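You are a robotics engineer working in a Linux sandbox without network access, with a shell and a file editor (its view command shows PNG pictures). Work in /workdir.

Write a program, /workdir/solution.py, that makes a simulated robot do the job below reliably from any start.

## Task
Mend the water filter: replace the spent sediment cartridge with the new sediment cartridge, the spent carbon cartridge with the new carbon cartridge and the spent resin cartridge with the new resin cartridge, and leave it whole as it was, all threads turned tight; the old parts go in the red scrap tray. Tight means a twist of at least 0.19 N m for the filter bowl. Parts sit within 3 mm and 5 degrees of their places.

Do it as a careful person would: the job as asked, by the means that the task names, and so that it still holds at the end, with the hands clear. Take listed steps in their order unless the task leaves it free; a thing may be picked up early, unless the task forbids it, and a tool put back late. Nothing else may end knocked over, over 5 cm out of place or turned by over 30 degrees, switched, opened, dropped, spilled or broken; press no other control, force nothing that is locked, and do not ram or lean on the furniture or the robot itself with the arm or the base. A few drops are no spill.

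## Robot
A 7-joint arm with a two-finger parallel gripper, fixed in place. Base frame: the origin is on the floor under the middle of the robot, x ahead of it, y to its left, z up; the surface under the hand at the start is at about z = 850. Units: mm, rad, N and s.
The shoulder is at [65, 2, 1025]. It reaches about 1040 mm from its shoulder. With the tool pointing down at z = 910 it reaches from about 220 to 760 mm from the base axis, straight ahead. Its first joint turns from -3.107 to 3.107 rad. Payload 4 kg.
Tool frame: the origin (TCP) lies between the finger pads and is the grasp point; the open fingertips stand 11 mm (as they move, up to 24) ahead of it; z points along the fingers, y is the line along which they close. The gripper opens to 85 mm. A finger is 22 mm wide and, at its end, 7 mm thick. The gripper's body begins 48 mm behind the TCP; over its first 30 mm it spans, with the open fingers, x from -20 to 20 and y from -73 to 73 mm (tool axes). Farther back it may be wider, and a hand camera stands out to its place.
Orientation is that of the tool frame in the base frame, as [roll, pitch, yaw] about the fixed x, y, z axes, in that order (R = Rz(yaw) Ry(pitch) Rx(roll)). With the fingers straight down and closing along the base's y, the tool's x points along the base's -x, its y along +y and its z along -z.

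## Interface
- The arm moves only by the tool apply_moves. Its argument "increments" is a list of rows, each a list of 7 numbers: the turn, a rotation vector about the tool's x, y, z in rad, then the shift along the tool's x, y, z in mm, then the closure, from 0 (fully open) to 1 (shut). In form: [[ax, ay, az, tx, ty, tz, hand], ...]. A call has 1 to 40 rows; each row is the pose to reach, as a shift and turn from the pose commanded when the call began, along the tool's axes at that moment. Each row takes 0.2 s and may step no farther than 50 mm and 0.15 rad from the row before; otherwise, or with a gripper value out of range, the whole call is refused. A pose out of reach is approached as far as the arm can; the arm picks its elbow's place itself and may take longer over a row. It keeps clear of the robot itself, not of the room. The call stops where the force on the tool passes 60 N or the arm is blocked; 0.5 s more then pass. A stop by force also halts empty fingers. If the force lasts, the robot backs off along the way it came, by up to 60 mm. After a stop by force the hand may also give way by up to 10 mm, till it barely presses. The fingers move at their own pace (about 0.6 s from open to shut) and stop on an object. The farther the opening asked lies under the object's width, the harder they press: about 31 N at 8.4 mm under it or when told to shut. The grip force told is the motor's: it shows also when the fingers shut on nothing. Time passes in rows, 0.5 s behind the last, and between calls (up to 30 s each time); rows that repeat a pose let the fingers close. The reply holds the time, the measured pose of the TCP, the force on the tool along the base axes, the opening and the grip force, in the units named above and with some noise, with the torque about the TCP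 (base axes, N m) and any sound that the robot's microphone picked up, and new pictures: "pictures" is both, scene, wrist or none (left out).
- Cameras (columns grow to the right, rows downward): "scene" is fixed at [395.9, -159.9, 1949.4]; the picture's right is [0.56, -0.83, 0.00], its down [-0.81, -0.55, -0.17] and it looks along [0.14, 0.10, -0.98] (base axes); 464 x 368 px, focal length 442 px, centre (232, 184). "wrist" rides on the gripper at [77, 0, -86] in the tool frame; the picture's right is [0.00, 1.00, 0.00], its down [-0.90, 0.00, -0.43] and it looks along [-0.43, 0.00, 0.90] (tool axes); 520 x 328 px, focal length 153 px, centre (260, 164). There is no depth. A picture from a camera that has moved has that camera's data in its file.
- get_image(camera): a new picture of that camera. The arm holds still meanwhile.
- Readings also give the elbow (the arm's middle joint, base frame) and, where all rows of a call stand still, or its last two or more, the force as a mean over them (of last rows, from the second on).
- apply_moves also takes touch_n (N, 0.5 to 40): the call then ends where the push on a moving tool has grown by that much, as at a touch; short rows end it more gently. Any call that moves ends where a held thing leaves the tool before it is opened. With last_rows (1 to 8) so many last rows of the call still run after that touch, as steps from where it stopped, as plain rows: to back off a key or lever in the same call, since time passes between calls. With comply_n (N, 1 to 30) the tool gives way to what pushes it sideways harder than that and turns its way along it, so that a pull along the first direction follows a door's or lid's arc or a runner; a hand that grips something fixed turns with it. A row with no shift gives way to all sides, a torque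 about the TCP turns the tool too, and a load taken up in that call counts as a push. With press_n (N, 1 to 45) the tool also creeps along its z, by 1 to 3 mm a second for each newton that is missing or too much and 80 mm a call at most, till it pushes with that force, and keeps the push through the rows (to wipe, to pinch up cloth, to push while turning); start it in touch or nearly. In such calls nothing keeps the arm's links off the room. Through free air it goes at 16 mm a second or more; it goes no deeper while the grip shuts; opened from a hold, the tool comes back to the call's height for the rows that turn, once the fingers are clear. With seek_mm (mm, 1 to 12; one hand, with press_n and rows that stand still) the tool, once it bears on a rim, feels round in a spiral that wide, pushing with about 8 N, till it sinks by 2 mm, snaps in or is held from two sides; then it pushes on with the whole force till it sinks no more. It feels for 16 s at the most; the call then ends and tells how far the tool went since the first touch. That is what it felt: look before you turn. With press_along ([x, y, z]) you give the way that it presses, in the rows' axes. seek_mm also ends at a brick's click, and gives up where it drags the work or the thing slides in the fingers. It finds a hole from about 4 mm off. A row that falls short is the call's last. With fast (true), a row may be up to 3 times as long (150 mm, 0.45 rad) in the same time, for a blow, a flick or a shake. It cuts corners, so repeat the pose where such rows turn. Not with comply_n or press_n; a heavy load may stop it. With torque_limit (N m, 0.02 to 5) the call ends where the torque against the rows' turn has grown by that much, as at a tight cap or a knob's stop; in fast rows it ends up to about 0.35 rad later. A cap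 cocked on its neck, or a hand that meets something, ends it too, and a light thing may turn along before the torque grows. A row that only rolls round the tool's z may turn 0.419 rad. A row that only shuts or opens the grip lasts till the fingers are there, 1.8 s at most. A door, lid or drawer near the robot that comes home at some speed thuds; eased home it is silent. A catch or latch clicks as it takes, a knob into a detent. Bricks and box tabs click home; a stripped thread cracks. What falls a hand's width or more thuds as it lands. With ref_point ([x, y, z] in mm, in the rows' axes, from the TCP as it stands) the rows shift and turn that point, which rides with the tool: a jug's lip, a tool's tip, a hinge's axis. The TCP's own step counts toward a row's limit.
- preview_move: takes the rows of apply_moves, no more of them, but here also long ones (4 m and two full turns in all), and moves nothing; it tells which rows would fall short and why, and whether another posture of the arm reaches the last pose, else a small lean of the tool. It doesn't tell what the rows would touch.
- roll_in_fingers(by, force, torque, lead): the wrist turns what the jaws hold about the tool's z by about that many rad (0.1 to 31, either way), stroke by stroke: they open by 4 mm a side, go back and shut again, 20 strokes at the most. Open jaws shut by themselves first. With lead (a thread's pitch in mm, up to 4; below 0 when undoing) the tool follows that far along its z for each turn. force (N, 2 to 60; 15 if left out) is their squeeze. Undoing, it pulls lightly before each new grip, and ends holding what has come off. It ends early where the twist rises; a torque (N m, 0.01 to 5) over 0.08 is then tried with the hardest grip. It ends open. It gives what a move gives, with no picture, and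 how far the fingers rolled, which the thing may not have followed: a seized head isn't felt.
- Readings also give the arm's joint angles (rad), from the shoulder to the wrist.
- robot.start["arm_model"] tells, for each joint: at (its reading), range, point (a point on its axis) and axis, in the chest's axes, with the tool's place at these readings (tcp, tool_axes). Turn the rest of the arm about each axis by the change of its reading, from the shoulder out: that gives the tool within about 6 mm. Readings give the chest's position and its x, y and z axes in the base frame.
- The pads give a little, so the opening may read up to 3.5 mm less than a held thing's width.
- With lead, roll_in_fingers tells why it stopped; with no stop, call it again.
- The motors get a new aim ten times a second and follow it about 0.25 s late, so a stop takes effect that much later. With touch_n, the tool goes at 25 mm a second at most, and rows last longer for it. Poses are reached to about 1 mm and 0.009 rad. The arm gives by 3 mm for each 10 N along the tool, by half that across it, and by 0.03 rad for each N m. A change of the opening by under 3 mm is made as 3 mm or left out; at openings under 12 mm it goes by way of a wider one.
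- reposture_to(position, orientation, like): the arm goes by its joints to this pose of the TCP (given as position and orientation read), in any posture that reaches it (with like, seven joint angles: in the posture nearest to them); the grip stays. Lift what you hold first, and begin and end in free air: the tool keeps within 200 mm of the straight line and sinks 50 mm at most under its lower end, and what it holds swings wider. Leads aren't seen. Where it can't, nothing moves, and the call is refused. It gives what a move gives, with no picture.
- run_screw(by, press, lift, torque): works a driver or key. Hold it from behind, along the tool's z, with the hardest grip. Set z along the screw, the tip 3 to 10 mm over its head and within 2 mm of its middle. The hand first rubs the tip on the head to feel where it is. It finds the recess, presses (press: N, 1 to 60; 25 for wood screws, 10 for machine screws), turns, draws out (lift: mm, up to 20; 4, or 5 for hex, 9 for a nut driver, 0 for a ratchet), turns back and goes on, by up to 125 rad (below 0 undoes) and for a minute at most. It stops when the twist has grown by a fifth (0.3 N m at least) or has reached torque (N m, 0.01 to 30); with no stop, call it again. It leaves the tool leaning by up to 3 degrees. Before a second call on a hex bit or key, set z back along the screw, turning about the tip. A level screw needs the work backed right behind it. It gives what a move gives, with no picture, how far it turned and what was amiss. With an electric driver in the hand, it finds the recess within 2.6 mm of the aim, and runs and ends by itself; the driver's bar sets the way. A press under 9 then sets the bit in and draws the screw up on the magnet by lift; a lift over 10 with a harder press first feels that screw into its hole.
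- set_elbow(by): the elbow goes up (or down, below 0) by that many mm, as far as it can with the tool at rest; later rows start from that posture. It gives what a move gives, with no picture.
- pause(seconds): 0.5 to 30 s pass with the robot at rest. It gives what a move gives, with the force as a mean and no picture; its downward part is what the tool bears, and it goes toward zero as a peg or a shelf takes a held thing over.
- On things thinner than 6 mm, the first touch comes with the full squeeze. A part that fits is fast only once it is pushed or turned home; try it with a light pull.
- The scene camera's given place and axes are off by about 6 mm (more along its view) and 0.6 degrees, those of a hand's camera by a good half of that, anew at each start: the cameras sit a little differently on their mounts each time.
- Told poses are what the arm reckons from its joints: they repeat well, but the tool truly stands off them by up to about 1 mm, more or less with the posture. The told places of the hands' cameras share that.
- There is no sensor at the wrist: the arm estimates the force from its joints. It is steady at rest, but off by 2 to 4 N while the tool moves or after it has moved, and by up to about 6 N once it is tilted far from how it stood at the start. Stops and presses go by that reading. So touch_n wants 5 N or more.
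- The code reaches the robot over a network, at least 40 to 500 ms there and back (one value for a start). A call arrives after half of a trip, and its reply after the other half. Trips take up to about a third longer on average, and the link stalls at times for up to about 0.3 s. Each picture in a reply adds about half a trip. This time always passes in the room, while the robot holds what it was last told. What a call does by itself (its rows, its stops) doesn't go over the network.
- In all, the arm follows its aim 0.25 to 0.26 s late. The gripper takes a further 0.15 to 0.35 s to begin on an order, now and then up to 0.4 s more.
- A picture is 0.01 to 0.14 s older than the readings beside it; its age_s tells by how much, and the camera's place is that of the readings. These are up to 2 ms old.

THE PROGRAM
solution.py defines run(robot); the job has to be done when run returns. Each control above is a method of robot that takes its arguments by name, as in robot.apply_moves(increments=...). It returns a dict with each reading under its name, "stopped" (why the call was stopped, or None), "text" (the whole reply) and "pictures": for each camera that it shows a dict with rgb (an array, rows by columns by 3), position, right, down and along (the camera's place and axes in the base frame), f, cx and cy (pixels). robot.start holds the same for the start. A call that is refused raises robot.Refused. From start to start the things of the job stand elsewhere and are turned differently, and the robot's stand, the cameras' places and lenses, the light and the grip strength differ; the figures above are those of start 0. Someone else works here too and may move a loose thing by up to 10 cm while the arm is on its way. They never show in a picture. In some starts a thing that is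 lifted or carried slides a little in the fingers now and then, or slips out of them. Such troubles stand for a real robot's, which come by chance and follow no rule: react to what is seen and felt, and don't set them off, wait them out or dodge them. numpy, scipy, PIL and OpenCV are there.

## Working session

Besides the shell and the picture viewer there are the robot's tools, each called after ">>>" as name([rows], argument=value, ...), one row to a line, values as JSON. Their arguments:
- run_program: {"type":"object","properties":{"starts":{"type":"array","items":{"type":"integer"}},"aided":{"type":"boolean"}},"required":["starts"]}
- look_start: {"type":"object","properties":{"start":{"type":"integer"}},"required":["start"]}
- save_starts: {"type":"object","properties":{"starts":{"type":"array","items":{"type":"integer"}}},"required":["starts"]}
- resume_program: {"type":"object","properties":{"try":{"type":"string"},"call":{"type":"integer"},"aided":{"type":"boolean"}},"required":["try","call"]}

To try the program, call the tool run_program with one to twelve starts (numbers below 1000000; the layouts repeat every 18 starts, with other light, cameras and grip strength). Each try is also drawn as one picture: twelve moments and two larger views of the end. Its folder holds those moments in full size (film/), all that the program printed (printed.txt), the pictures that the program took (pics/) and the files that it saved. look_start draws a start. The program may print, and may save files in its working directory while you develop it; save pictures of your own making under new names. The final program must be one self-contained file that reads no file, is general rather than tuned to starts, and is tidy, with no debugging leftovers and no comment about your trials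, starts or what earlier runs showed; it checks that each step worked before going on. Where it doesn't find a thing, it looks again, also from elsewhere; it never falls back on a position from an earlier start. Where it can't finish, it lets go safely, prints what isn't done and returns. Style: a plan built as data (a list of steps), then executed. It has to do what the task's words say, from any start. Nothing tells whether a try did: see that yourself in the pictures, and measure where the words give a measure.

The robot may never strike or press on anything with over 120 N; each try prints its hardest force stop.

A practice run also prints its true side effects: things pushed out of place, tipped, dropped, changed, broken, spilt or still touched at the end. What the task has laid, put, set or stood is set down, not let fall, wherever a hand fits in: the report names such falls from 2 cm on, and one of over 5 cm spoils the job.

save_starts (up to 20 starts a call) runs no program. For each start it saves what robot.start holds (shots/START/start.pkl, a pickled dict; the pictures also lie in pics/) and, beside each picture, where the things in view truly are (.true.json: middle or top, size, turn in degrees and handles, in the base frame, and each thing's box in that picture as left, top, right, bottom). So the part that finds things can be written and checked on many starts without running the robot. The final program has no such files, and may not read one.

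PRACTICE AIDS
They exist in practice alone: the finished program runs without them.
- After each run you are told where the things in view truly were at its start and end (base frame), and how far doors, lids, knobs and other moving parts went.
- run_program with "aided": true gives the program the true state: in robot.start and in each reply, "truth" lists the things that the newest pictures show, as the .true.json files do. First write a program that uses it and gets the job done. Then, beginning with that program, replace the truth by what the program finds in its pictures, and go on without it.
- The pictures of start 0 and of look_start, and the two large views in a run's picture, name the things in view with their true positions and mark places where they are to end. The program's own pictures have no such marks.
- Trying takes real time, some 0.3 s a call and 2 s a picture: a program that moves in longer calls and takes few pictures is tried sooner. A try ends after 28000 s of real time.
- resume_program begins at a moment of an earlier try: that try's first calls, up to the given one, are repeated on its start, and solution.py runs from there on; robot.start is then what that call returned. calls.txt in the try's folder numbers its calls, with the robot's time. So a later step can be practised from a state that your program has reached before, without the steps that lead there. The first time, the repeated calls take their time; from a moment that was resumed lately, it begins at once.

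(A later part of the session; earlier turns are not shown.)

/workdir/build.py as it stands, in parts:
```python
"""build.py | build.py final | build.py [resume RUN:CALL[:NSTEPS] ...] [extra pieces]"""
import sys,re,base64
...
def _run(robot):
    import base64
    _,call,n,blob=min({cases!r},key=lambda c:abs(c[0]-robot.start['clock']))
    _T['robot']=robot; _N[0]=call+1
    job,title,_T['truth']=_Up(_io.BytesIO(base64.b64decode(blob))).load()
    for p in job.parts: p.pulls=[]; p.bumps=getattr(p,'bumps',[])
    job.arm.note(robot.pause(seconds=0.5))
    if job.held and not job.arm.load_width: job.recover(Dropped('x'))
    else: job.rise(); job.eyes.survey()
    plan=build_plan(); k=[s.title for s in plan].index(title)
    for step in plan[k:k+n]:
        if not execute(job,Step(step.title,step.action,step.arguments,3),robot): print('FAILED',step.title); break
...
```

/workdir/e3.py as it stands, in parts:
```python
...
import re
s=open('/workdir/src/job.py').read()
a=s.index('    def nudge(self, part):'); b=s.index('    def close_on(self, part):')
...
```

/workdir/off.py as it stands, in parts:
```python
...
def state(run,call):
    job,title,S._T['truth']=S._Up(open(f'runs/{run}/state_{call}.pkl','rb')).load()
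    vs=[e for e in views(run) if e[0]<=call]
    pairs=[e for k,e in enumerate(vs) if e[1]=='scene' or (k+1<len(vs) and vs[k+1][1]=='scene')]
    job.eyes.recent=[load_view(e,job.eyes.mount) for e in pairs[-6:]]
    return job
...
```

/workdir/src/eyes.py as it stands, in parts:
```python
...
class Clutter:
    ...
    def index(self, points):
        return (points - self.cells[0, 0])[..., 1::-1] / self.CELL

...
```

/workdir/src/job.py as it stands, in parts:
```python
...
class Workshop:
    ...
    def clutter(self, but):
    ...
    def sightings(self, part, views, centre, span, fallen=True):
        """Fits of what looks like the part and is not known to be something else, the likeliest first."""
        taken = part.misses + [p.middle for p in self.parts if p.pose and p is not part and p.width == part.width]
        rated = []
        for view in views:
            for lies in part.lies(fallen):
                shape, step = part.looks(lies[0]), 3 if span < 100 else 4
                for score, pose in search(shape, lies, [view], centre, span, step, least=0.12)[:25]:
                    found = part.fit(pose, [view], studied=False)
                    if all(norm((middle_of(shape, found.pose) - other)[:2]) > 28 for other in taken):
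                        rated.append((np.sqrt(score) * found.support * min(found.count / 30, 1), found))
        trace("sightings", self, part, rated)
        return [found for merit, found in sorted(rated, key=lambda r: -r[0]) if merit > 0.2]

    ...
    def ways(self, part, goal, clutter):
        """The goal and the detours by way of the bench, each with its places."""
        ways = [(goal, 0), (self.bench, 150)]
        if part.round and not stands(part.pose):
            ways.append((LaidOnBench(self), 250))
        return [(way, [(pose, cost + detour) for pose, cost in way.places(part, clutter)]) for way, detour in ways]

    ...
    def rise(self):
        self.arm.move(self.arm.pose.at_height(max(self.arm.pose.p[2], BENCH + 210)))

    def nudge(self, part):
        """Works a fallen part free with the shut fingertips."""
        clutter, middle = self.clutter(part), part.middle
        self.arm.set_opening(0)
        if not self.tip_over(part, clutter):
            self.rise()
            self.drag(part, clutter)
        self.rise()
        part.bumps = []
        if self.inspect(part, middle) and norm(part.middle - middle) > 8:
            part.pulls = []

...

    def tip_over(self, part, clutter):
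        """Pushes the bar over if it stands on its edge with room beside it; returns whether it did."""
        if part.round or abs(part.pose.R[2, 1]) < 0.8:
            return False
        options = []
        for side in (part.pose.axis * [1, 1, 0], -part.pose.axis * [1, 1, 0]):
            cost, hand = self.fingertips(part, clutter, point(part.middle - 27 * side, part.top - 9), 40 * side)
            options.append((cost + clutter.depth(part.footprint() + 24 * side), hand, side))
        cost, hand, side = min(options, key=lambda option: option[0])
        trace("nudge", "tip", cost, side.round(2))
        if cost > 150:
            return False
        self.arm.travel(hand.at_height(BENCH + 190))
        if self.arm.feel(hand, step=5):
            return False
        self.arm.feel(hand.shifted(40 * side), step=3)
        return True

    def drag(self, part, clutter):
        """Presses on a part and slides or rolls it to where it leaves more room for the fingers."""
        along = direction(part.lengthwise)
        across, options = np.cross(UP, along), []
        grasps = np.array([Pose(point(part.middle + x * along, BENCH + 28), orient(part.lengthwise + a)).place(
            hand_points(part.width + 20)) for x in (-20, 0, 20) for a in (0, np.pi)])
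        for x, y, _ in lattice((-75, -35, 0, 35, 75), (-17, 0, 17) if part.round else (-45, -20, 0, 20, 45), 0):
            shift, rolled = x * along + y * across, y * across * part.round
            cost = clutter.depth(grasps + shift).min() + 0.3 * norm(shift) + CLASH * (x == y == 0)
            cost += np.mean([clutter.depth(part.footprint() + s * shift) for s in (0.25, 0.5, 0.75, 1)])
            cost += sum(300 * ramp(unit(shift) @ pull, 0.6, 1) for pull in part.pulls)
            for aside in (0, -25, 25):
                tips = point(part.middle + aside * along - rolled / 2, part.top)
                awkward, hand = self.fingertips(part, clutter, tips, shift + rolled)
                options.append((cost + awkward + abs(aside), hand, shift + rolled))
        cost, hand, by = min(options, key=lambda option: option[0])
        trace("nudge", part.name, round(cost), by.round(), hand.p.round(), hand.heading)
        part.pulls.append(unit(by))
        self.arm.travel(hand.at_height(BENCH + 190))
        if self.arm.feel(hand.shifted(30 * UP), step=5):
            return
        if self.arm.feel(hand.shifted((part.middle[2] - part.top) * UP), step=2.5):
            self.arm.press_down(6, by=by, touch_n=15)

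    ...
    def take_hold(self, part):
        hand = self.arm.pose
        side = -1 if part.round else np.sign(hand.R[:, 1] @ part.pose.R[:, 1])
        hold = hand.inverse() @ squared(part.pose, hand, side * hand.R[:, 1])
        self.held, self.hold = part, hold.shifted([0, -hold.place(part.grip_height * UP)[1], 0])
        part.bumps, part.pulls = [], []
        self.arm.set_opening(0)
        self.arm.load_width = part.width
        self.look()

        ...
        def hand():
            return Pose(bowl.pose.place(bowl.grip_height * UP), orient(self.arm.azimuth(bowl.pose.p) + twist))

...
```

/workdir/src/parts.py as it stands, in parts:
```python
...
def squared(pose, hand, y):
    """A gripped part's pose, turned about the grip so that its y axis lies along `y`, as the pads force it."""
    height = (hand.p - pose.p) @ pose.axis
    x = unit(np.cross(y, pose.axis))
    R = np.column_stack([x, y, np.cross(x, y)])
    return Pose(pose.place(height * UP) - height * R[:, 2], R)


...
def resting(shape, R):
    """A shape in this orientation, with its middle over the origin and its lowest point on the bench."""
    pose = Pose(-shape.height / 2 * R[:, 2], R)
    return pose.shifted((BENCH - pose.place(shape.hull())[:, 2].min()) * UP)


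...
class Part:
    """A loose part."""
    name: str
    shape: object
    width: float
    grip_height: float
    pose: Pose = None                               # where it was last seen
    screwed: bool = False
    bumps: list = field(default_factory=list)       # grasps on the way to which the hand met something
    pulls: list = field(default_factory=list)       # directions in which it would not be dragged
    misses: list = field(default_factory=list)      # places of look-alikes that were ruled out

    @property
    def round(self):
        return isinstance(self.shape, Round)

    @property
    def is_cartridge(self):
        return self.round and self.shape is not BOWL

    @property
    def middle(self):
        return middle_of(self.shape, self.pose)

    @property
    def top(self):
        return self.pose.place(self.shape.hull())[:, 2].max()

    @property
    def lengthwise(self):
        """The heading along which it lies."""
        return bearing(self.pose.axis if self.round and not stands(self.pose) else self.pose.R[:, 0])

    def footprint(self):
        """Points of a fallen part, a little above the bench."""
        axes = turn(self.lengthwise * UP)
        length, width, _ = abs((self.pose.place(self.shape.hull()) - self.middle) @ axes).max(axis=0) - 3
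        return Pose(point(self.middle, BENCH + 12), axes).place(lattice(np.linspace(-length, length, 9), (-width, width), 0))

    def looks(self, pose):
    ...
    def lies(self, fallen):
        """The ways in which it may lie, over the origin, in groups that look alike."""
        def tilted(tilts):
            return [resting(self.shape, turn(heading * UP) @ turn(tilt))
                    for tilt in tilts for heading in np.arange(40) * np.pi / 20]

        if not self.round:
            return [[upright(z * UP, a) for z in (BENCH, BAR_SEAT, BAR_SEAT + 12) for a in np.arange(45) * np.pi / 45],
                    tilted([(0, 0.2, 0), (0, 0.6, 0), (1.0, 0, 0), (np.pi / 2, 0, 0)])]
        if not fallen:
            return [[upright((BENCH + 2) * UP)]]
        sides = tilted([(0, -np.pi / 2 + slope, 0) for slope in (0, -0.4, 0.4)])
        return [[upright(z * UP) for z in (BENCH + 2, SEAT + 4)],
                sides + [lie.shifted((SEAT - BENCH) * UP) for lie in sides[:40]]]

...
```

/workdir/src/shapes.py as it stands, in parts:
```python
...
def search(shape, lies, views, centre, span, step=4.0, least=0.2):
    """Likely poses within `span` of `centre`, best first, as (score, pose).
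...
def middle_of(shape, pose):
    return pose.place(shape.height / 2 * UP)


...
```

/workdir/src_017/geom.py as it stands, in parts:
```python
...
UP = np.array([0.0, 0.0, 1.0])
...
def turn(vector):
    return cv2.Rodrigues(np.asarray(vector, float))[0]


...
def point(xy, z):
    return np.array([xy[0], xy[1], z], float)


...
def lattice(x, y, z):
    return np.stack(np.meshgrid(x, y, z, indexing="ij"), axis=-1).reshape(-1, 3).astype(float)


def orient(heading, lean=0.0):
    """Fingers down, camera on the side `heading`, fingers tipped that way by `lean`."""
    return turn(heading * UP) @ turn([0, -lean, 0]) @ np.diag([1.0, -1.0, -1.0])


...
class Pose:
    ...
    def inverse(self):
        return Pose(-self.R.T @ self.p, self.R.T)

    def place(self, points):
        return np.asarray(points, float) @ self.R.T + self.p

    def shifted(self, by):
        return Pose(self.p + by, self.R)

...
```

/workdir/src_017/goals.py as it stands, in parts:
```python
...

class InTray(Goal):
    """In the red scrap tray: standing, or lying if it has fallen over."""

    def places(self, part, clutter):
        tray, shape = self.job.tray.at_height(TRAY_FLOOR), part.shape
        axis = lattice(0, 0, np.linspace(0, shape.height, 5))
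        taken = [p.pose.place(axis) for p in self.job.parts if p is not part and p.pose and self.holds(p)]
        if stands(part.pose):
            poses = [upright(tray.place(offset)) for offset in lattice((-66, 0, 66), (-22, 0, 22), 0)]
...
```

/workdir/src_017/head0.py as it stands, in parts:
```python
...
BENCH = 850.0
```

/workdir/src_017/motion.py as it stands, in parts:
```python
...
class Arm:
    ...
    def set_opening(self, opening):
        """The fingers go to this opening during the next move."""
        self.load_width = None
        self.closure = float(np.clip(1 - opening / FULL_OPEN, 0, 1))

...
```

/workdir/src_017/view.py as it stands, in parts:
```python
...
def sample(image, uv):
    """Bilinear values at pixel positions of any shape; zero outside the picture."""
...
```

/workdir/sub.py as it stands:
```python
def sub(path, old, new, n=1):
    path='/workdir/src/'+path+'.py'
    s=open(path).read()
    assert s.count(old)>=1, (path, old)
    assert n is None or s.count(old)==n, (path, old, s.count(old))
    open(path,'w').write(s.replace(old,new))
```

```bash
cd /workdir && cp -r src src_021 && cat > e1.py <<'EOF'
from sub import sub
import re
sub('parts','''    width: float
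    grip_height: float
''','''    size: float                                     # across, where it is gripped
    grip_height: float
''')
sub('parts','''    @property
    def middle(self):
        return middle_of(self.shape, self.pose)
''','''    @property
    def on_edge(self):
        return not self.round and self.pose is not None and abs(self.pose.R[2, 1]) > 0.6

    @property
    def width(self):
        """Between the fingers; the bar on its edge is taken by its faces."""
        return self.shape.height if self.on_edge else self.size

    @property
    def middle(self):
        return middle_of(self.shape, self.pose)
''')
sub('parts','''        if not self.round:
            leans = (0, 0.2, -0.2, 0.4, -0.4) if abs(pose.R[2, 1]) < 0.5 else ()
            return [(Pose(self.grip_height * UP, orient(side, lean)).inverse(), 150 * abs(lean))
                    for lean in leans for side in (0, np.pi)]
''','''        if self.on_edge:
            up = np.sign(pose.R[2, 1])
            return [(Pose(np.array([x, 25 * up, 8]), turn([-up * np.pi / 2, 0, 0]) @ orient(side)).inverse(), abs(x))
                    for x in (0, -30, 30) for side in (0, np.pi)]
        if not self.round:
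            return [(Pose(self.grip_height * UP, orient(side, lean)).inverse(), 150 * abs(lean))
                    for lean in (0, 0.2, -0.2, 0.4, -0.4) for side in (0, np.pi)]
''')
sub('parts','''        return Pose(point(self.middle, BENCH + 12), axes).place(lattice(np.linspace(-length, length, 9), (-width, width), 0))
''','''        points = lattice(np.linspace(-length, length, 9), (-width, width), 0)
        return Pose(point(self.middle, BENCH + 12), axes).place(points)
''')
sub('goals','''class InTray(Goal):''','''class TippedOnBench(OnBench):
    """On bare wood, leaning so far that the bar, which stood on its edge, settles on its face."""

    def places(self, part, clutter):
        edge = np.sign(part.pose.R[2, 1]) * np.pi / 2
        return [(resting(part.shape, pose.R @ turn([edge + tip, 0, 0])).shifted(point(pose.p, 0)), cost)
                for pose, cost in super().places(part, clutter) for tip in (-0.7, 0.7)]


class InTray(Goal):''')
sub('job','p.width == part.width','p.size == part.size')
sub('job','''        ways = [(goal, 0), (self.bench, 150)]
''','''        ways = [(TippedOnBench(self), 0)] if part.on_edge else [(goal, 0), (self.bench, 150)]
''')
s=open('src/job.py').read()
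a=s.index('    def tip_over('); b=s.index('    def drag(')
s=s[:a]+s[b:]
open('src/job.py','w').write(s)
sub('job','''        clutter, middle = self.clutter(part), part.middle
        self.arm.set_opening(0)
        if not self.tip_over(part, clutter):
            self.rise()
            self.drag(part, clutter)
        self.rise()
''','''        middle = part.middle
        self.arm.set_opening(0)
        self.drag(part, self.clutter(part))
        self.rise()
''')
sub('job','''        hand = self.arm.pose
        side = -1 if part.round else np.sign(hand.R[:, 1] @ part.pose.R[:, 1])
        hold = hand.inverse() @ squared(part.pose, hand, side * hand.R[:, 1])
        self.held, self.hold = part, hold.shifted([0, -hold.place(part.grip_height * UP)[1], 0])
''','''        hand = self.arm.pose
        self.held, self.hold = part, hand.inverse() @ part.pose
        if not part.on_edge:
            side = -1 if part.round else np.sign(hand.R[:, 1] @ part.pose.R[:, 1])
            hold = hand.inverse() @ squared(part.pose, hand, side * hand.R[:, 1])
            self.hold = hold.shifted([0, -hold.place(part.grip_height * UP)[1], 0])
''')
s=open('build.py').read()
s=s.replace("p.pulls=[]; p.bumps=getattr(p,'bumps',[])","p.pulls=[]; p.bumps=getattr(p,'bumps',[]); p.size=p.__dict__.get('size') or p.__dict__['width']")
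open('build.py','w').write(s)
EOF
python3 e1.py && python3 build.py resume 020_start5:153 020_start8:30 020_start21:157 020_start25:213 020_start34:31
```

```text
2018 lines
```

>>> resume_program(try="020_start34", call=31, aided=true)

```text
start 34: the program ran to its end; ended at 150 s after 43 calls; force stops 0; side effects: none; picture: runs/022_start34/film.png
truly, at the start (base frame, mm): water filter base middle [527.0, -46.0, 876.0], turned -109.0 degrees; new sediment cartridge middle [487.0, 301.0, 896.0], turned -178.0 degrees; new carbon cartridge middle [660.0, 264.0, 896.0], turned -95.0 degrees; new resin cartridge middle [490.0, 165.0, 896.0], turned -178.0 degrees; steady bar middle [527.0, -46.0, 995.0], turned -109.0 degrees; filter bowl middle [554.0, 32.0, 943.0], turned -109.0 degrees; filter bowl middle [527.0, -46.0, 943.0], turned -109.0 degrees; filter bowl middle [500.0, -123.0, 943.0], turned -109.0 degrees; spent sediment cartridge middle [554.0, 32.0, 932.0], turned -109.0 degrees; spent carbon cartridge middle [527.0, -46.0, 932.0], turned -109.0 degrees; spent resin cartridge middle [500.0, -123.0, 932.0], turned -109.0 degrees; red scrap tray top [578.0, -317.0, 854.0], turned -80.0 degrees; empty shampoo bottle middle [385.0, -140.0, 907.0], turned -93.0 degrees; toilet roll middle [285.0, 40.0, 900.0], turned -77.0 degrees
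truly, at the end (base frame, mm): water filter base middle [527.0, -46.0, 876.0], turned -109.0 degrees; new sediment cartridge middle [487.0, 301.0, 896.0], turned -178.0 degrees; new carbon cartridge middle [660.0, 264.0, 896.0], turned -95.0 degrees; new resin cartridge middle [490.0, 165.0, 896.0], turned -178.0 degrees; steady bar middle [396.0, 240.0, 858.0], turned -92.0 degrees; filter bowl middle [554.0, 32.0, 943.0], turned -109.0 degrees; filter bowl middle [527.0, -46.0, 943.0], turned -109.0 degrees; filter bowl middle [500.0, -123.0, 943.0], turned -109.0 degrees; spent sediment cartridge middle [554.0, 32.0, 932.0], turned -109.0 degrees; spent carbon cartridge middle [527.0, -46.0, 932.0], turned -109.0 degrees; spent resin cartridge middle [500.0, -123.0, 932.0], turned -109.0 degrees; red scrap tray top [578.0, -317.0, 854.0], turned -80.0 degrees; guest soap middle [268.0, 239.0, 862.0], turned -77.0 degrees; amber shade middle [345.0, 360.0, 857.0], turned -89.0 degrees; toilet roll middle [283.0, 40.0, 900.0], turned -76.0 degrees; new cartridge tray middle [570.0, 290.0, 854.0], turned -90.0 degrees
truly, parts that move: nail lamp start button slides from 0 (shut) to 3 (open) mm: -0 at the start, -0 to -0 on the way, -0 at the end
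```

```bash
cd /workdir && cut -c1-200 runs/022_start34/log.txt | grep -v "view #" | head -70
```

```text
  62.1 arm #32 [410.8 163.0 1040.3] z[0.00 -0.01 -1.00] o40.4 F[1 -1 -0] M0.12 q[-0.02 0.25 -0.58 1.63 0.15 1.30 0.91]  
  63.3 arm #33 [410.6 163.0 1060.4] z[0.00 -0.01 -1.00] o40.4 F[1 -1 1] M-0.09 q[-0.02 0.24 -0.58 1.58 0.14 1.36 0.92]  
  68.0 arm #34 [502.1 -42.8 1079.5] z[-0.01 0.00 -1.00] o85.2 F[1 -0 1] M-0.12 q[-0.24 0.33 -0.20 1.35 0.06 1.47 -0.05]  
  68.0 filter 0.97 228 [527.0 -45.8 885.9] h70.9 chg [0.1 -0.4 -0.1] ['[-0.0 0.2]']
  68.0 step ===== take the steady bar off @35
  71.4 arm #36 [421.9 168.9 1179.8] z[0.23 0.10 -0.97] o85.2 F[2 -1 -1] M-0.14 q[0.04 0.04 -0.41 1.43 0.02 1.43 -0.02]  
  71.4 sightings steady bar | 0.93/0.94 [339 154 866][-1.0 -0.1 0.0] | 0.58/0.77 [343 124 866][-1.0 -0.1 0.0] | 0.56/0.77 [334 188 866][-1.0 -0.1 0.0] TRUE [([339.0, 153.0, 867.0], 90)]
  86.3 arm #39 [322.6 144.7 1079.3] z[-0.00 -0.00 -1.00] o85.2 F[2 -1 2] M0.02 q[0.06 -0.01 -0.43 1.76 -0.00 1.39 0.01]  
  86.3 sightings steady bar | 0.94/0.95 [339 153 868][1.0 0.1 -0.0] | 0.61/0.82 [341 124 867][1.0 0.1 -0.1] | 0.57/0.81 [332 190 866][1.0 0.1 -0.1] TRUE [([339.0, 153.0, 867.0], 90)]
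  86.3 tray 0.12 4 [579.3 -320.0 850.0] h101.6
  91.6 arm #42 [329.7 222.6 1059.9] z[0.00 0.00 -1.00] o85.2 F[1 -2 0] M0.08 q[0.18 0.14 -0.59 1.69 0.08 1.33 0.93]  
  96.7 arm #45 [348.6 138.2 1060.5] z[0.00 0.00 -1.00] o85.2 F[0 -0 1] M-0.01 q[0.12 0.04 -0.33 1.77 0.01 1.33 -0.64]  
 100.0 arm #46 [348.5 83.6 1059.5] z[-0.00 0.00 -1.00] o85.2 F[0 1 -0] M-0.10 q[0.05 -0.00 -0.22 1.82 -0.00 1.32 -1.71]  
 100.0 sightings steady bar | 0.97/0.98 [337 153 868][1.0 0.1 -0.1] | 0.96/0.98 [338 153 866][1.0 0.1 -0.0] | 0.95/0.99 [339 154 867][1.0 0.1 -0.0] TRUE [([339.0, 153.0, 867.0], 90)]
 100.0 measure steady bar 0.98 318 [330.6 152.3 865.9] ax[0.991 0.131 -0.023]  ERR[-0.5 0.4 -1.3] tilt90
 100.0 grasp steady bar 153 [339.1 153.5 890.7] ax[-0.023 -0.004 -1.000] [0.01 0.77 1.21]
 107.7 arm #49 [345.6 125.4 1056.6] z[-0.01 0.01 -1.00] o28.1 F[1 -2 1] M-0.07 q[0.12 0.03 -0.29 1.80 -0.00 1.32 0.04]  
 111.2 arm #50 [338.4 153.2 1024.3] z[-0.02 -0.00 -1.00] o28.1 F[2 -1 2] M-0.10 q[0.15 0.08 -0.37 1.85 0.02 1.23 1.18]  
 114.5 arm #51 [338.6 153.2 967.9] z[-0.02 -0.01 -1.00] o28.1 F[1 -0 2] M0.09 q[0.16 0.16 -0.38 1.97 0.06 1.04 1.14]  
 114.5 measure steady bar 1.00 108 [330.5 152.6 866.0] ax[0.991 0.130 -0.023]  ERR[-0.6 0.6 -1.2] tilt90
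 118.2 arm #53 [339.2 154.0 913.4] z[-0.02 -0.00 -1.00] o28.1 F[0 -1 1] M0.22 q[0.15 0.26 -0.41 2.08 0.12 0.86 1.07]  
 118.2 measure steady bar 1.00 108 [330.6 151.9 866.1] ax[0.991 0.131 -0.023]  ERR[-0.5 -0.0 -1.1] tilt90
 120.0 arm #55 [339.6 152.8 913.5] z[-0.02 -0.00 -1.00] o28.1 F[1 -1 0] M0.11 q[0.14 0.25 -0.41 2.08 0.12 0.86 1.07]  
 121.8 arm #56 [338.3 153.4 891.3] z[-0.02 -0.00 -1.00] o28.1 F[1 -2 2] M0.01 q[0.16 0.30 -0.41 2.12 0.15 0.78 1.04]  
 123.3 arm #57 [338.3 153.5 891.3] z[-0.02 -0.00 -1.00] o15.9 F[1 -2 2] M0.01 q[0.16 0.30 -0.41 2.12 0.15 0.78 1.04]  
 123.3 hold steady bar 1.00 41 chg [-0.5 0.0 0.7] hold [-0.4 -7.8 24.5] ax[0.001 1.000 0.001]  ERR[0.0 0.1 -0.2] tilt90
 125.4 arm #59 [338.8 153.3 907.8] z[-0.02 -0.00 -1.00] o15.9 F[2 -0 -2] M-0.07 q[0.15 0.26 -0.41 2.09 0.13 0.84 1.06]  
 129.8 arm #60 [385.3 241.9 1054.9] z[0.64 -0.02 -0.77] o15.9 F[3 -1 -1] M0.15 q[0.36 0.04 -0.75 2.05 0.85 0.93 -0.05]  
 129.8 hold steady bar 0.93 38 chg [-0.2 0.1 -0.8] hold [-0.4 -8.4 24.9] ax[-0.002 1.000 0.001]  ERR[-0.1 -0.0 -1.5] tilt49
 129.8 place steady bar [395.8 240.1 863.0] ax[0.764 -0.026 0.644] TippedOnBench
 131.8 arm #62 [387.0 241.3 1057.7] z[0.65 -0.03 -0.76] o15.9 F[3 -0 -0] M-0.10 q[0.36 0.04 -0.75 2.04 0.87 0.95 -0.06]  
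 134.1 arm #63 [385.3 240.8 908.5] z[0.64 -0.02 -0.77] o15.9 F[3 -0 0] M-0.01 q[0.58 0.41 -0.66 2.33 1.46 0.89 -0.85]  
 134.1 hold steady bar 1.00 41 chg [0.0 -0.1 0.2] hold [-0.4 -8.3 24.8] ax[-0.001 1.000 0.001]  ERR[0.0 -0.2 -0.7] tilt49
 135.9 arm #65 [386.5 241.1 909.8] z[0.64 -0.03 -0.77] o15.9 F[2 -1 -0] M0.00 q[0.58 0.41 -0.66 2.32 1.45 0.90 -0.84]  
 139.2 arm #66 [386.6 241.0 886.6] z[0.65 -0.03 -0.76] o15.9 F[2 -1 2] M0.04 q[0.60 0.49 -0.65 2.35 1.55 0.94 -0.98] stopped in row 12: the force on the tool changed by as much as was asked; the comma
 139.2 hold steady bar 1.00 41 chg [0.1 0.1 0.0] hold [-0.4 -8.2 24.9] ax[-0.001 1.000 0.001]  ERR[-0.4 -0.0 -0.4] tilt49
 139.2 lower steady bar [0.7 0.1 -0.6] True
 139.2 hold steady bar 0.98 40 chg [0.1 0.0 -0.2] hold [-0.3 -8.2 25.0] ax[-0.002 1.000 0.001]  ERR[-0.3 0.0 -0.6] tilt49
 141.8 arm #69 [386.9 240.9 886.6] z[0.64 -0.03 -0.77] o30.4 F[2 -1 2] M0.05 q[0.59 0.48 -0.65 2.34 1.54 0.93 -0.96]  
 144.2 arm #70 [386.3 241.4 990.1] z[0.64 -0.03 -0.77] o30.4 F[2 0 -1] M-0.13 q[0.44 0.19 -0.74 2.19 1.11 0.89 -0.40]  
 144.2 measure steady bar 0.39 49 [387.5 244.6 862.2] ax[0.760 -0.035 0.650]  ERR[-2.5 4.3 9.4] tilt0
 148.4 arm #72 [373.5 229.8 1080.4] z[0.00 -0.00 -1.00] o85.2 F[0 -2 -0] M-0.03 q[0.14 0.24 -0.63 1.52 0.14 1.42 -0.14]  
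 148.4 sightings steady bar | 0.99/0.99 [396 240 857] | 0.63/0.66 [396 238 864][-0.7 -0.0 0.7] | 0.41/0.52 [395 210 868][-0.7 -0.0 0.7] TRUE [([396.0, 240.0, 858.0], 0)]
```

>>> resume_program(try="020_start8", call=30, aided=true)

```text
start 8: the program ran to its end; ended at 196 s after 64 calls; force stops 0; side effects: wfilter scrap was pushed out of place; wfilter scrap was dropped, not set down; picture: runs/023_start8/film.png
truly, at the start (base frame, mm): water filter base middle [566.0, -97.0, 876.0], turned -106.0 degrees; new sediment cartridge middle [548.0, 317.0, 901.0], turned -36.0 degrees; new carbon cartridge middle [685.0, 150.0, 896.0], turned 27.0 degrees; new resin cartridge middle [494.0, 123.0, 896.0], turned 74.0 degrees; steady bar middle [566.0, -97.0, 995.0], turned -106.0 degrees; filter bowl middle [589.0, -18.0, 943.0], turned -106.0 degrees; filter bowl middle [566.0, -97.0, 943.0], turned -106.0 degrees; filter bowl middle [543.0, -176.0, 943.0], turned -106.0 degrees; spent sediment cartridge middle [589.0, -18.0, 932.0], turned -106.0 degrees; spent carbon cartridge middle [566.0, -97.0, 932.0], turned -106.0 degrees; spent resin cartridge middle [543.0, -176.0, 932.0], turned -106.0 degrees; red scrap tray top [605.0, -365.0, 854.0], turned -95.0 degrees; toilet roll middle [285.0, -10.0, 900.0], turned -77.0 degrees; guest soap middle [285.0, 190.0, 862.0], turned -88.0 degrees; empty shampoo bottle middle [385.0, -190.0, 907.0], turned -93.0 degrees; amber shade middle [345.0, 310.0, 857.0], turned -89.0 degrees
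truly, at the end (base frame, mm): water filter base middle [566.0, -97.0, 876.0], turned -106.0 degrees; new sediment cartridge middle [548.0, 317.0, 901.0], turned -36.0 degrees; new carbon cartridge middle [685.0, 150.0, 896.0], turned 27.0 degrees; new resin cartridge middle [494.0, 123.0, 896.0], turned 74.0 degrees; steady bar middle [397.0, -320.0, 858.0], turned -115.0 degrees; filter bowl middle [589.0, -18.0, 943.0], turned -106.0 degrees; filter bowl middle [566.0, -97.0, 943.0], turned -106.0 degrees; filter bowl middle [543.0, -176.0, 943.0], turned -106.0 degrees; spent sediment cartridge middle [589.0, -18.0, 932.0], turned -106.0 degrees; spent carbon cartridge middle [566.0, -97.0, 932.0], turned -106.0 degrees; spent resin cartridge middle [543.0, -176.0, 932.0], turned -106.0 degrees; red scrap tray top [592.0, -398.0, 854.0], turned -26.0 degrees; empty shampoo bottle middle [385.0, -190.0, 907.0], turned -93.0 degrees; red scrap tray middle [592.0, -398.0, 865.0], turned -26.0 degrees; toilet roll middle [285.0, -10.0, 900.0], turned -77.0 degrees; jewelry tray middle [570.0, -600.0, 858.0], turned -90.0 degrees
truly, parts that move: uv sanitizer start button slides from 0 (shut) to 3 (open) mm: -0 at the start, -0 to -0 on the way, -0 at the end; uv sanitizer lid turns from 0 (shut) to 105 (open) degrees: -0 at the start, -0 to -0 on the way, -0 at the end; nail lamp start button slides from 0 (shut) to 3 (open) mm: -0 at the start, -0 to -0 on the way, -0 at the end
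take the steady bar off: something is in the way of the steady bar
take the steady bar off: it slipped out of the fingers
```

```bash
cd /workdir && cut -c1-210 runs/023_start8/log.txt | grep -v "view #" | awk '$1>=84 && $1<175' | sed 's/ q\[[^]]*\]//' | head -60
```

```text
  85.5 arm #45 [508.7 -237.1 1060.6] z[0.00 -0.00 -1.00] o85.1 F[0 2 -0] M-0.06  
  85.5 sightings steady bar | 0.89/1.00 [573 -242 866][0.1 1.0 0.0] | 0.88/1.00 [579 -242 867][-0.1 -1.0 -0.0] | 0.68/0.86 [549 -240 867][-0.1 -1.0 -0.0] TRUE [([578.0, -243.0, 867.0], 90)]
  85.5 measure steady bar 0.89 288 [578.9 -234.3 870.2] ax[-0.079 -0.997 -0.014]  ERR[0.2 0.7 3.1] tilt90
  85.5 grasp steady bar 168 [607.2 -245.0 896.2] ax[0.038 0.011 -0.999] [0.03 1.16 0.37]
  94.5 arm #48 [578.8 -243.4 1055.4] z[0.02 -0.01 -1.00] o28.1 F[-0 -0 -0] M0.07  
  96.9 arm #49 [607.2 -244.6 1025.6] z[0.04 0.01 -1.00] o28.1 F[0 1 -1] M-0.06  
  99.5 arm #50 [607.4 -245.1 975.2] z[0.04 0.01 -1.00] o28.1 F[2 1 1] M0.01  
  99.5 measure steady bar 1.00 108 [578.5 -234.2 870.2] ax[-0.077 -0.997 -0.014]  ERR[-0.2 0.8 3.1] tilt90
 102.5 arm #52 [607.2 -244.6 921.6] z[0.04 0.02 -1.00] o28.1 F[0 -0 -0] M0.00  
 102.5 measure steady bar 0.99 107 [578.9 -234.3 870.1] ax[-0.076 -0.997 -0.014]  ERR[0.2 0.7 3.0] tilt90
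 103.7 arm #54 [606.8 -244.8 920.5] z[0.04 0.01 -1.00] o28.1 F[1 0 -0] M0.04  
 105.5 arm #55 [607.3 -245.0 904.0] z[0.03 0.01 -1.00] o28.1 F[-1 0 2] M-0.03 stopped in row 5: the force on the tool changed by as much as was asked; the commanded pose 
 105.5 mishap something is in the way of the steady bar
 105.5 step ===== take the steady bar off @55
 107.7 arm #56 [606.3 -245.2 1059.5] z[0.04 0.01 -1.00] o28.1 F[0 0 2] M0.01  
 107.7 grasp steady bar 371 [607.1 -244.8 896.0] ax[0.038 0.011 -0.999] [0.03 1.16 0.37]
 107.7 nudge steady bar 176 [ 33. -23.   0.] [ 603. -244.  915.] -0.07770245834204247
 110.6 arm #57 [603.0 -243.9 1040.3] z[0.00 0.00 -1.00] o0.0 F[1 2 -1] M0.10  
 115.2 arm #58 [603.0 -244.0 944.5] z[0.00 -0.00 -1.00] o0.0 F[1 2 2] M-0.05  
 119.6 arm #59 [602.9 -244.3 907.6] z[-0.00 -0.00 -1.00] o0.0 F[-1 1 2] M0.02 stopped in row 19: the force on the tool changed by as much as was asked; the commanded pose
 123.6 arm #60 [637.3 -265.9 907.8] z[0.00 -0.00 -1.00] o0.0 F[-1 3 6] M-0.01  
 125.8 arm #61 [636.9 -267.2 1056.1] z[-0.00 -0.00 -1.00] o0.0 F[2 1 0] M0.05  
 128.5 arm #62 [555.6 -231.8 1081.0] z[-0.00 0.00 -1.00] o84.7 F[2 1 1] M0.06  
 128.5 view MOVED steady bar [578 -243 867] [34 -21 0] 90
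 128.5 view MOVED red scrap tray [606 -367 865] [1 -10 0] 0
 128.5 sightings steady bar | 0.85/1.00 [612 -264 867][0.1 1.0 0.0] | 0.60/0.86 [654 -267 867][-0.1 -1.0 -0.0] | 0.59/0.81 [578 -260 867][0.1 1.0 0.0] TRUE [([612.0, -264.0, 867.0], 90)]
 128.5 tray 0.93 138 [608.6 -377.0 850.0] h84.7
 134.7 arm #65 [545.5 -253.4 1063.4] z[0.00 0.00 -1.00] o84.7 F[1 2 -0] M-0.13  
 136.3 arm #66 [542.1 -257.0 1060.1] z[-0.00 0.00 -1.00] o84.7 F[1 3 0] M0.15  
 140.3 arm #69 [640.7 -267.2 1059.8] z[0.03 -0.09 -1.00] o84.7 F[1 2 2] M0.02  
 142.5 arm #70 [678.9 -269.0 1059.9] z[0.12 -0.05 -0.99] o84.7 F[-1 0 -0] M-0.06  
 142.5 sightings steady bar | 0.87/1.00 [608 -263 867][0.1 1.0 0.0] | 0.86/1.00 [612 -264 867][0.1 1.0 0.0] | 0.81/0.99 [617 -262 866][-0.1 -1.0 -0.1] TRUE [([612.0, -264.0, 867.0], 90)]
 142.5 measure steady bar 0.96 311 [611.1 -255.0 877.3] ax[-0.096 -0.994 -0.059]  ERR[-1.7 1.0 9.9] tilt90
 142.5 grasp steady bar 146 [610.2 -264.4 901.8] ax[0.003 0.059 -0.998] [0.06 1.30 0.39]
 149.0 arm #73 [609.8 -264.3 1024.6] z[0.01 0.06 -1.00] o28.5 F[0 1 1] M0.12  
 151.4 arm #74 [610.8 -264.3 979.6] z[0.01 0.06 -1.00] o28.5 F[2 -1 2] M-0.04  
 151.4 measure steady bar 0.94 102 [612.0 -255.1 877.3] ax[-0.094 -0.994 -0.059]  ERR[-0.8 0.9 9.8] tilt90
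 154.6 arm #76 [610.7 -264.4 924.1] z[-0.00 0.06 -1.00] o28.5 F[1 3 3] M0.14  
 154.6 measure steady bar 0.93 98 [611.2 -255.2 877.2] ax[-0.095 -0.994 -0.059]  ERR[-1.5 0.9 9.7] tilt90
 155.7 arm #78 [611.0 -264.4 924.6] z[-0.00 0.06 -1.00] o28.5 F[1 3 3] M0.16  
 157.3 arm #79 [610.2 -265.2 900.9] z[0.01 0.06 -1.00] o28.5 F[2 2 1] M0.04  
 162.9 arm #80 [609.9 -265.2 902.0] z[0.01 0.06 -1.00] o19.4 F[2 3 2] M0.04  
 162.9 view MOVED red scrap tray [607 -377 865] [0 2 0] 0
 162.9 hold steady bar 0.96 65 chg [0.2 1.9 -8.5] hold [0.3 -10.0 34.2] ax[0.001 1.000 -0.001]  ERR[-2.3 0.8 1.0] tilt89
 164.3 arm #82 [609.9 -264.8 917.2] z[0.01 0.06 -1.00] o18.6 F[2 2 -1] M-0.08  
 170.7 arm #83 [458.1 -356.6 1060.9] z[-0.51 -0.30 -0.81] o0.0 F[-1 2 -1] M0.26   heard: thud
 170.7 mishap it slipped out of the fingers
 170.7 step ===== take the steady bar off @83
 171.7 arm #84 [458.1 -356.6 1060.8] z[-0.51 -0.30 -0.81] o0.0 F[-1 2 -1] M0.29  
```

```bash
cd /workdir && grep "tray " runs/023_start8/log.txt | head -5 | cut -c1-150; grep "tray " runs/020_start8/log.txt | head -5| cut -c1-150; cat off.py; ls runs/023_start8 runs/023_start8/pics | head -60
```

```text
  75.0 tray 0.92 140 [607.0 -366.1 850.0] h84.8
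 128.5 view MOVED red scrap tray [606 -367 865] [1 -10 0] 0
 128.5 tray 0.93 138 [608.6 -377.0 850.0] h84.7
 162.9 view MOVED red scrap tray [607 -377 865] [0 2 0] 0
 182.1 view MOVED red scrap tray [607 -375 865] [-15 -23 0] 0
  25.8 step ===== find the scrap tray @15
  30.1 tray 0.76 124 [604.8 -365.3 850.0] h85.6
  58.9 view MOVED red scrap tray [605 -365 865] [1 -2 0] 0
  73.1 tray 0.90 140 [606.9 -366.2 850.0] h84.9
 107.4 tray 0.88 136 [607.1 -366.2 850.0] h84.8
"""offline access to a dev run: job state + views"""
import os,sys,glob,json,re,time,types,io,numpy as np
from PIL import Image
S=types.ModuleType('solution'); sys.modules['solution']=S
os.makedirs('/tmp/off',exist_ok=True); src=open('/workdir/solution.py').read(); os.chdir('/tmp/off'); exec(compile(src,'solution.py','exec'),S.__dict__); os.chdir('/workdir')
S._LOG=sys.stdout; S._T['robot']=None
globals().update({k:v for k,v in S.__dict__.items() if not k.startswith('__')})
def views(run,mounts=None):
    """(call, camera, loader) of all pictures"""
    files=sorted(glob.glob(f'runs/{run}/pics/*.png'))[2:]; op=85; out=[]
    for l in open(f'runs/{run}/log.txt'):
        w=l.split()
        if len(w)<3: continue
        if w[1]=='arm': op=float(re.search(r' o([\d.]+) ',l).group(1))
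        if w[1]=='view' and w[2][0]=='#': out.append((int(w[2][1:]),w[3],files[int(w[5])-1],op))
    return out
def load_view(entry,mount):
    _,cam,f,op=entry
    j=json.load(open(f.replace('.png','.json'))); j['rgb']=np.array(Image.open(f).convert('RGB'))
    g=bench_gain(j['rgb']); v=View(j,g if g is not None else np.ones(3),mount[cam],[])
    if cam=='wrist':
        c=Pose(np.array([77.,0,-86]),np.array([[0,1,0],[-.9017,0,-.4323],[-.4323,0,.9017]]).T)
        v.hand=v.told@c.inverse(); v.cover([v.hand.place(b) for b in finger_blocks(op)])
    return v
def state(run,call):
    job,title,S._T['truth']=S._Up(open(f'runs/{run}/state_{call}.pkl','rb')).load()
    vs=[e for e in views(run) if e[0]<=call]
    pairs=[e for k,e in enumerate(vs) if e[1]=='scene' or (k+1<len(vs) and vs[k+1][1]=='scene')]
    job.eyes.recent=[load_view(e,job.eyes.mount) for e in pairs[-6:]]
    return job
def calls(run): return sorted(int(f.split('_')[-1][:-4]) for f in glob.glob(f'runs/{run}/state_*.pkl'))
runs/023_start8:
calls.txt
film
film.png
log.txt
pics
printed.txt
solution.py
state_34.pkl
state_55.pkl
state_83.pkl

runs/023_start8/pics:
044_wrist.json
044_wrist.png
046_wrist.json
046_wrist.png
047_scene.json
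047_scene.png
050_wrist.json
050_wrist.png
051_scene.json
051_scene.png
053_wrist.json
053_wrist.png
054_scene.json
054_scene.png
058_wrist.json
058_wrist.png
059_scene.json
059_scene.png
065_wrist.json
065_wrist.png
067_wrist.json
067_wrist.png
080_wrist.json
080_wrist.png
081_scene.json
081_scene.png
085_wrist.json
085_wrist.png
086_scene.json
086_scene.png
089_wrist.json
089_wrist.png
090_scene.json
090_scene.png
094_wrist.json
094_wrist.png
096_wrist.json
096_wrist.png
101_wrist.json
101_wrist.png
108_wrist.json
108_wrist.png
112_wrist.json
112_wrist.png
113_scene.json
113_scene.png
116_wrist.json
```

```bash
cd /workdir && cat > t16.py <<'EOF'
from off import *
job=state('023_start8',55)
print(job.tray.p, job.tray.heading, job.bar.pose.p, job.bar.lengthwise)
c=job.clutter(job.bar)
for y in range(-275,-215,3):
    print(y,[int(sample(c.known,c.FINE*c.index(np.array([[x,y,0.]])))[0]) for x in range(480,700,20)],[int(sample(c.tops,c.index(np.array([[x,y,0.]])))[0]) for x in range(480,700,20)])
print(job.bar.footprint().round())
EOF
python3 t16.py
```

```text
Traceback (most recent call last):
  File "/workdir/t16.py", line 2, in <module>
    job=state('023_start8',55)
  File "/workdir/off.py", line 27, in state
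    vs=[e for e in views(run) if e[0]<=call]
                   ~~~~~^^^^^
  File "/workdir/off.py", line 15, in views
    if w[1]=='view' and w[2][0]=='#': out.append((int(w[2][1:]),w[3],files[int(w[5])-1],op))
                                                                     ~~~~~^^^^^^^^^^^^^
IndexError: list index out of range
```

```bash
cd /workdir && sed -i "s|files=sorted(glob.glob(f'runs/{run}/pics/\*.png'))\[2:\]; op=85|files=sorted(glob.glob(f'runs/{run}/pics/*.png')); files=files[2:] if '/000_' in files[0] else files; op=85|" off.py && python3 t16.py
```

```text
[ 606.9880563  -366.06260232  850.        ] 1.479454330598839 [ 578.76762264 -234.27215481  870.06061797] -0.07770245834204247
-275 [0, 0, 0, 0, 0, 0, 0, 0, 0, 0, 30] [0, 0, 0, 30, 0, 0, 0, 0, 0, 0, 15]
-272 [0, 0, 0, 0, 0, 0, 0, 0, 0, 28, 30] [0, 0, 0, 30, 0, 0, 0, 0, 0, 0, 6]
-269 [0, 0, 0, 0, 0, 0, 0, 13, 30, 30, 30] [0, 0, 0, 30, 0, 0, 0, 0, 0, 0, 0]
-266 [0, 0, 0, 0, 0, 0, 28, 30, 30, 30, 1] [0, 0, 0, 30, 0, 0, 0, 0, 0, 0, 0]
-263 [0, 0, 0, 0, 13, 30, 30, 30, 16, 0, 0] [0, 0, 0, 25, 0, 0, 0, 0, 0, 0, 0]
-260 [0, 0, 0, 0, 30, 30, 30, 1, 0, 0, 0] [0, 0, 0, 10, 0, 0, 0, 0, 0, 0, 0]
-257 [0, 0, 0, 0, 30, 16, 0, 0, 0, 0, 0] [0, 0, 0, 0, 0, 0, 0, 0, 0, 0, 0]
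-254 [0, 0, 0, 0, 1, 0, 0, 0, 0, 0, 0] [0, 0, 0, 0, 0, 0, 0, 0, 0, 0, 0]
-251 [0, 0, 0, 0, 0, 0, 0, 0, 0, 0, 0] [0, 0, 0, 0, 0, 0, 0, 0, 0, 0, 0]
-248 [0, 0, 0, 0, 0, 0, 0, 0, 0, 0, 0] [0, 0, 0, 0, 0, 0, 0, 0, 0, 0, 0]
-245 [0, 0, 0, 0, 0, 0, 0, 0, 0, 0, 0] [0, 0, 0, 0, 0, 0, 0, 0, 0, 0, 0]
-242 [0, 0, 0, 0, 0, 0, 0, 0, 0, 0, 0] [0, 0, 0, 0, 0, 0, 0, 0, 0, 0, 0]
-239 [0, 0, 36, 0, 15, 0, 0, 0, 0, 0, 0] [0, 0, 0, 0, 0, 0, 0, 0, 0, 0, 0]
-236 [0, 0, 36, 0, 36, 0, 0, 0, 0, 0, 0] [0, 0, 0, 0, 0, 0, 0, 0, 0, 0, 0]
-233 [0, 0, 36, 15, 36, 0, 0, 0, 0, 0, 0] [0, 0, 0, 0, 0, 0, 0, 0, 0, 0, 0]
-230 [0, 0, 36, 36, 36, 0, 0, 0, 0, 0, 0] [0, 0, 0, 0, 0, 0, 0, 0, 0, 0, 0]
-227 [0, 0, 36, 36, 36, 0, 0, 0, 0, 0, 0] [0, 0, 0, 0, 0, 0, 0, 0, 0, 0, 0]
-224 [0, 0, 36, 36, 36, 31, 0, 0, 0, 0, 0] [0, 0, 0, 0, 0, 0, 0, 0, 0, 0, 0]
-221 [0, 15, 36, 36, 36, 33, 0, 0, 0, 0, 0] [0, 0, 5, 12, 11, 5, 0, 0, 0, 0, 0]
-218 [0, 36, 36, 36, 36, 35, 0, 0, 0, 0, 0] [0, 0, 25, 51, 48, 22, 0, 0, 0, 0, 0]
[[ 476. -240.  862.]
 [ 477. -229.  862.]
 [ 502. -242.  862.]
 [ 503. -231.  862.]
 [ 527. -244.  862.]
 [ 528. -233.  862.]
 [ 552. -245.  862.]
 [ 553. -235.  862.]
 [ 578. -247.  862.]
 [ 579. -237.  862.]
 [ 603. -249.  862.]
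 [ 604. -239.  862.]
 [ 628. -251.  862.]
 [ 629. -241.  862.]
 [ 654. -253.  862.]
 [ 654. -243.  862.]
 [ 679. -255.  862.]
 [ 680. -245.  862.]]
```

```bash
cd /workdir && cat > e1.py <<'EOF'
from sub import sub
sub('motion','side * np.array([half - 0.5, half + 9]), (tip - 40, tip))','side * (half + np.array([-0.5, 4, 9])), (tip - 40, tip))')
sub('job','if abs(self.arm.opening - part.width) > 4:','if not -4 < self.arm.opening - part.width < 2.5:')
sub('job','for x in (0, -30, 30)','for x in (0, -30, 30)',None) if False else None
sub('job','for s in (0.25, 0.5, 0.75, 1)])\n','for s in np.arange(1, 11) / 10]) * 3\n')
EOF
python3 e1.py && grep -h " o[0-9.]* " runs/017_start*/log.txt >/dev/null; python3 - <<'EOF'
import glob,re,collections
# openings right before each first 'hold' line
d=collections.defaultdict(list)
for f in glob.glob('/workdir/runs/01[5-9]_start*/log.txt')+glob.glob('/workdir/runs/020_start*/log.txt'):
    op=None
    for l in open(f):
        w=l.split()
        if len(w)>2 and w[1]=='arm': op=float(re.search(r' o([\d.]+) ',l).group(1))
        if len(w)>2 and w[1]=='hold': d['bar' if 'bar' in l else 'bowl' if 'bowl' in l else 'cart'].append(op)
import numpy as np
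for k,v in d.items(): print(k,len(v),np.percentile(v,[0,1,50,99,100]))
EOF
python3 build.py resume 020_start5:153 020_start8:30 020_start21:157 020_start25:213 020_start34:31
```

```text
bar 262 [33.8 33.8 34.  34.6 34.6]
bowl 782 [47.9 47.9 49.3 50.2 50.5]
cart 545 [35.6   35.644 37.1   37.8   37.8  ]
2018 lines
```

>>> resume_program(try="020_start25", call=213, aided=true)

```text
start 25: the program ran to its end; ended at 573 s after 96 calls; force stops 0; side effects: none; picture: runs/024_start25/film.png
truly, at the start (base frame, mm): water filter base middle [613.0, -162.0, 876.0], turned -90.0 degrees; new sediment cartridge middle [676.0, 60.0, 896.0], turned 15.0 degrees; new carbon cartridge middle [502.0, 1.0, 896.0], turned -163.0 degrees; new resin cartridge middle [486.0, 159.0, 896.0], turned 151.0 degrees; steady bar middle [613.0, -162.0, 995.0], turned -90.0 degrees; filter bowl middle [613.0, -80.0, 943.0], turned -90.0 degrees; filter bowl middle [613.0, -162.0, 943.0], turned -90.0 degrees; filter bowl middle [613.0, -244.0, 943.0], turned -90.0 degrees; spent sediment cartridge middle [613.0, -80.0, 932.0], turned -90.0 degrees; spent carbon cartridge middle [613.0, -162.0, 932.0], turned -90.0 degrees; spent resin cartridge middle [613.0, -244.0, 932.0], turned -90.0 degrees; red scrap tray top [513.0, -428.0, 854.0], turned -86.0 degrees; toilet roll middle [285.0, -110.0, 900.0], turned -77.0 degrees; guest soap middle [285.0, 90.0, 862.0], turned -88.0 degrees; amber shade middle [345.0, 210.0, 857.0], turned -89.0 degrees; empty shampoo bottle middle [385.0, -290.0, 907.0], turned -93.0 degrees
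truly, at the end (base frame, mm): water filter base middle [613.0, -162.0, 876.0], turned -90.0 degrees; new sediment cartridge middle [676.0, 60.0, 896.0], turned 15.0 degrees; new carbon cartridge middle [502.0, 9.0, 896.0], turned -163.0 degrees; new resin cartridge middle [486.0, 159.0, 896.0], turned 151.0 degrees; steady bar middle [358.0, 74.0, 858.0], turned -113.0 degrees; filter bowl middle [613.0, -80.0, 943.0], turned -90.0 degrees; filter bowl middle [613.0, -162.0, 943.0], turned -90.0 degrees; filter bowl middle [432.0, -114.0, 906.0], turned -179.0 degrees; spent sediment cartridge middle [613.0, -80.0, 932.0], turned -90.0 degrees; spent carbon cartridge middle [613.0, -162.0, 932.0], turned -90.0 degrees; spent resin cartridge middle [508.0, -361.0, 900.0], turned -115.0 degrees; red scrap tray top [513.0, -428.0, 854.0], turned -86.0 degrees; red scrap tray middle [513.0, -428.0, 865.0], turned -86.0 degrees; empty shampoo bottle middle [385.0, -290.0, 907.0], turned -93.0 degrees; gold ring middle [542.0, -625.0, 857.0], turned 90.0 degrees; nail lamp start button middle [767.0, -201.0, 958.0], slid to -0.0 (shut 0.0, open 3.0)
truly, parts that move: nail lamp start button slides from 0 (shut) to 3 (open) mm: -0 at the start, -0 to -0 on the way, -0 at the end; uv sanitizer lid turns from 0 (shut) to 105 (open) degrees: -0 at the start, -0 to -0 on the way, -0 at the end; uv sanitizer start button slides from 0 (shut) to 3 (open) mm: -0 at the start, -0 to -0 on the way, -0 at the end
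put the spent resin cartridge in the scrap tray: something is in the way of the spent resin cartridge
put the spent resin cartridge in the scrap tray: something is in the way of the spent resin cartridge
```

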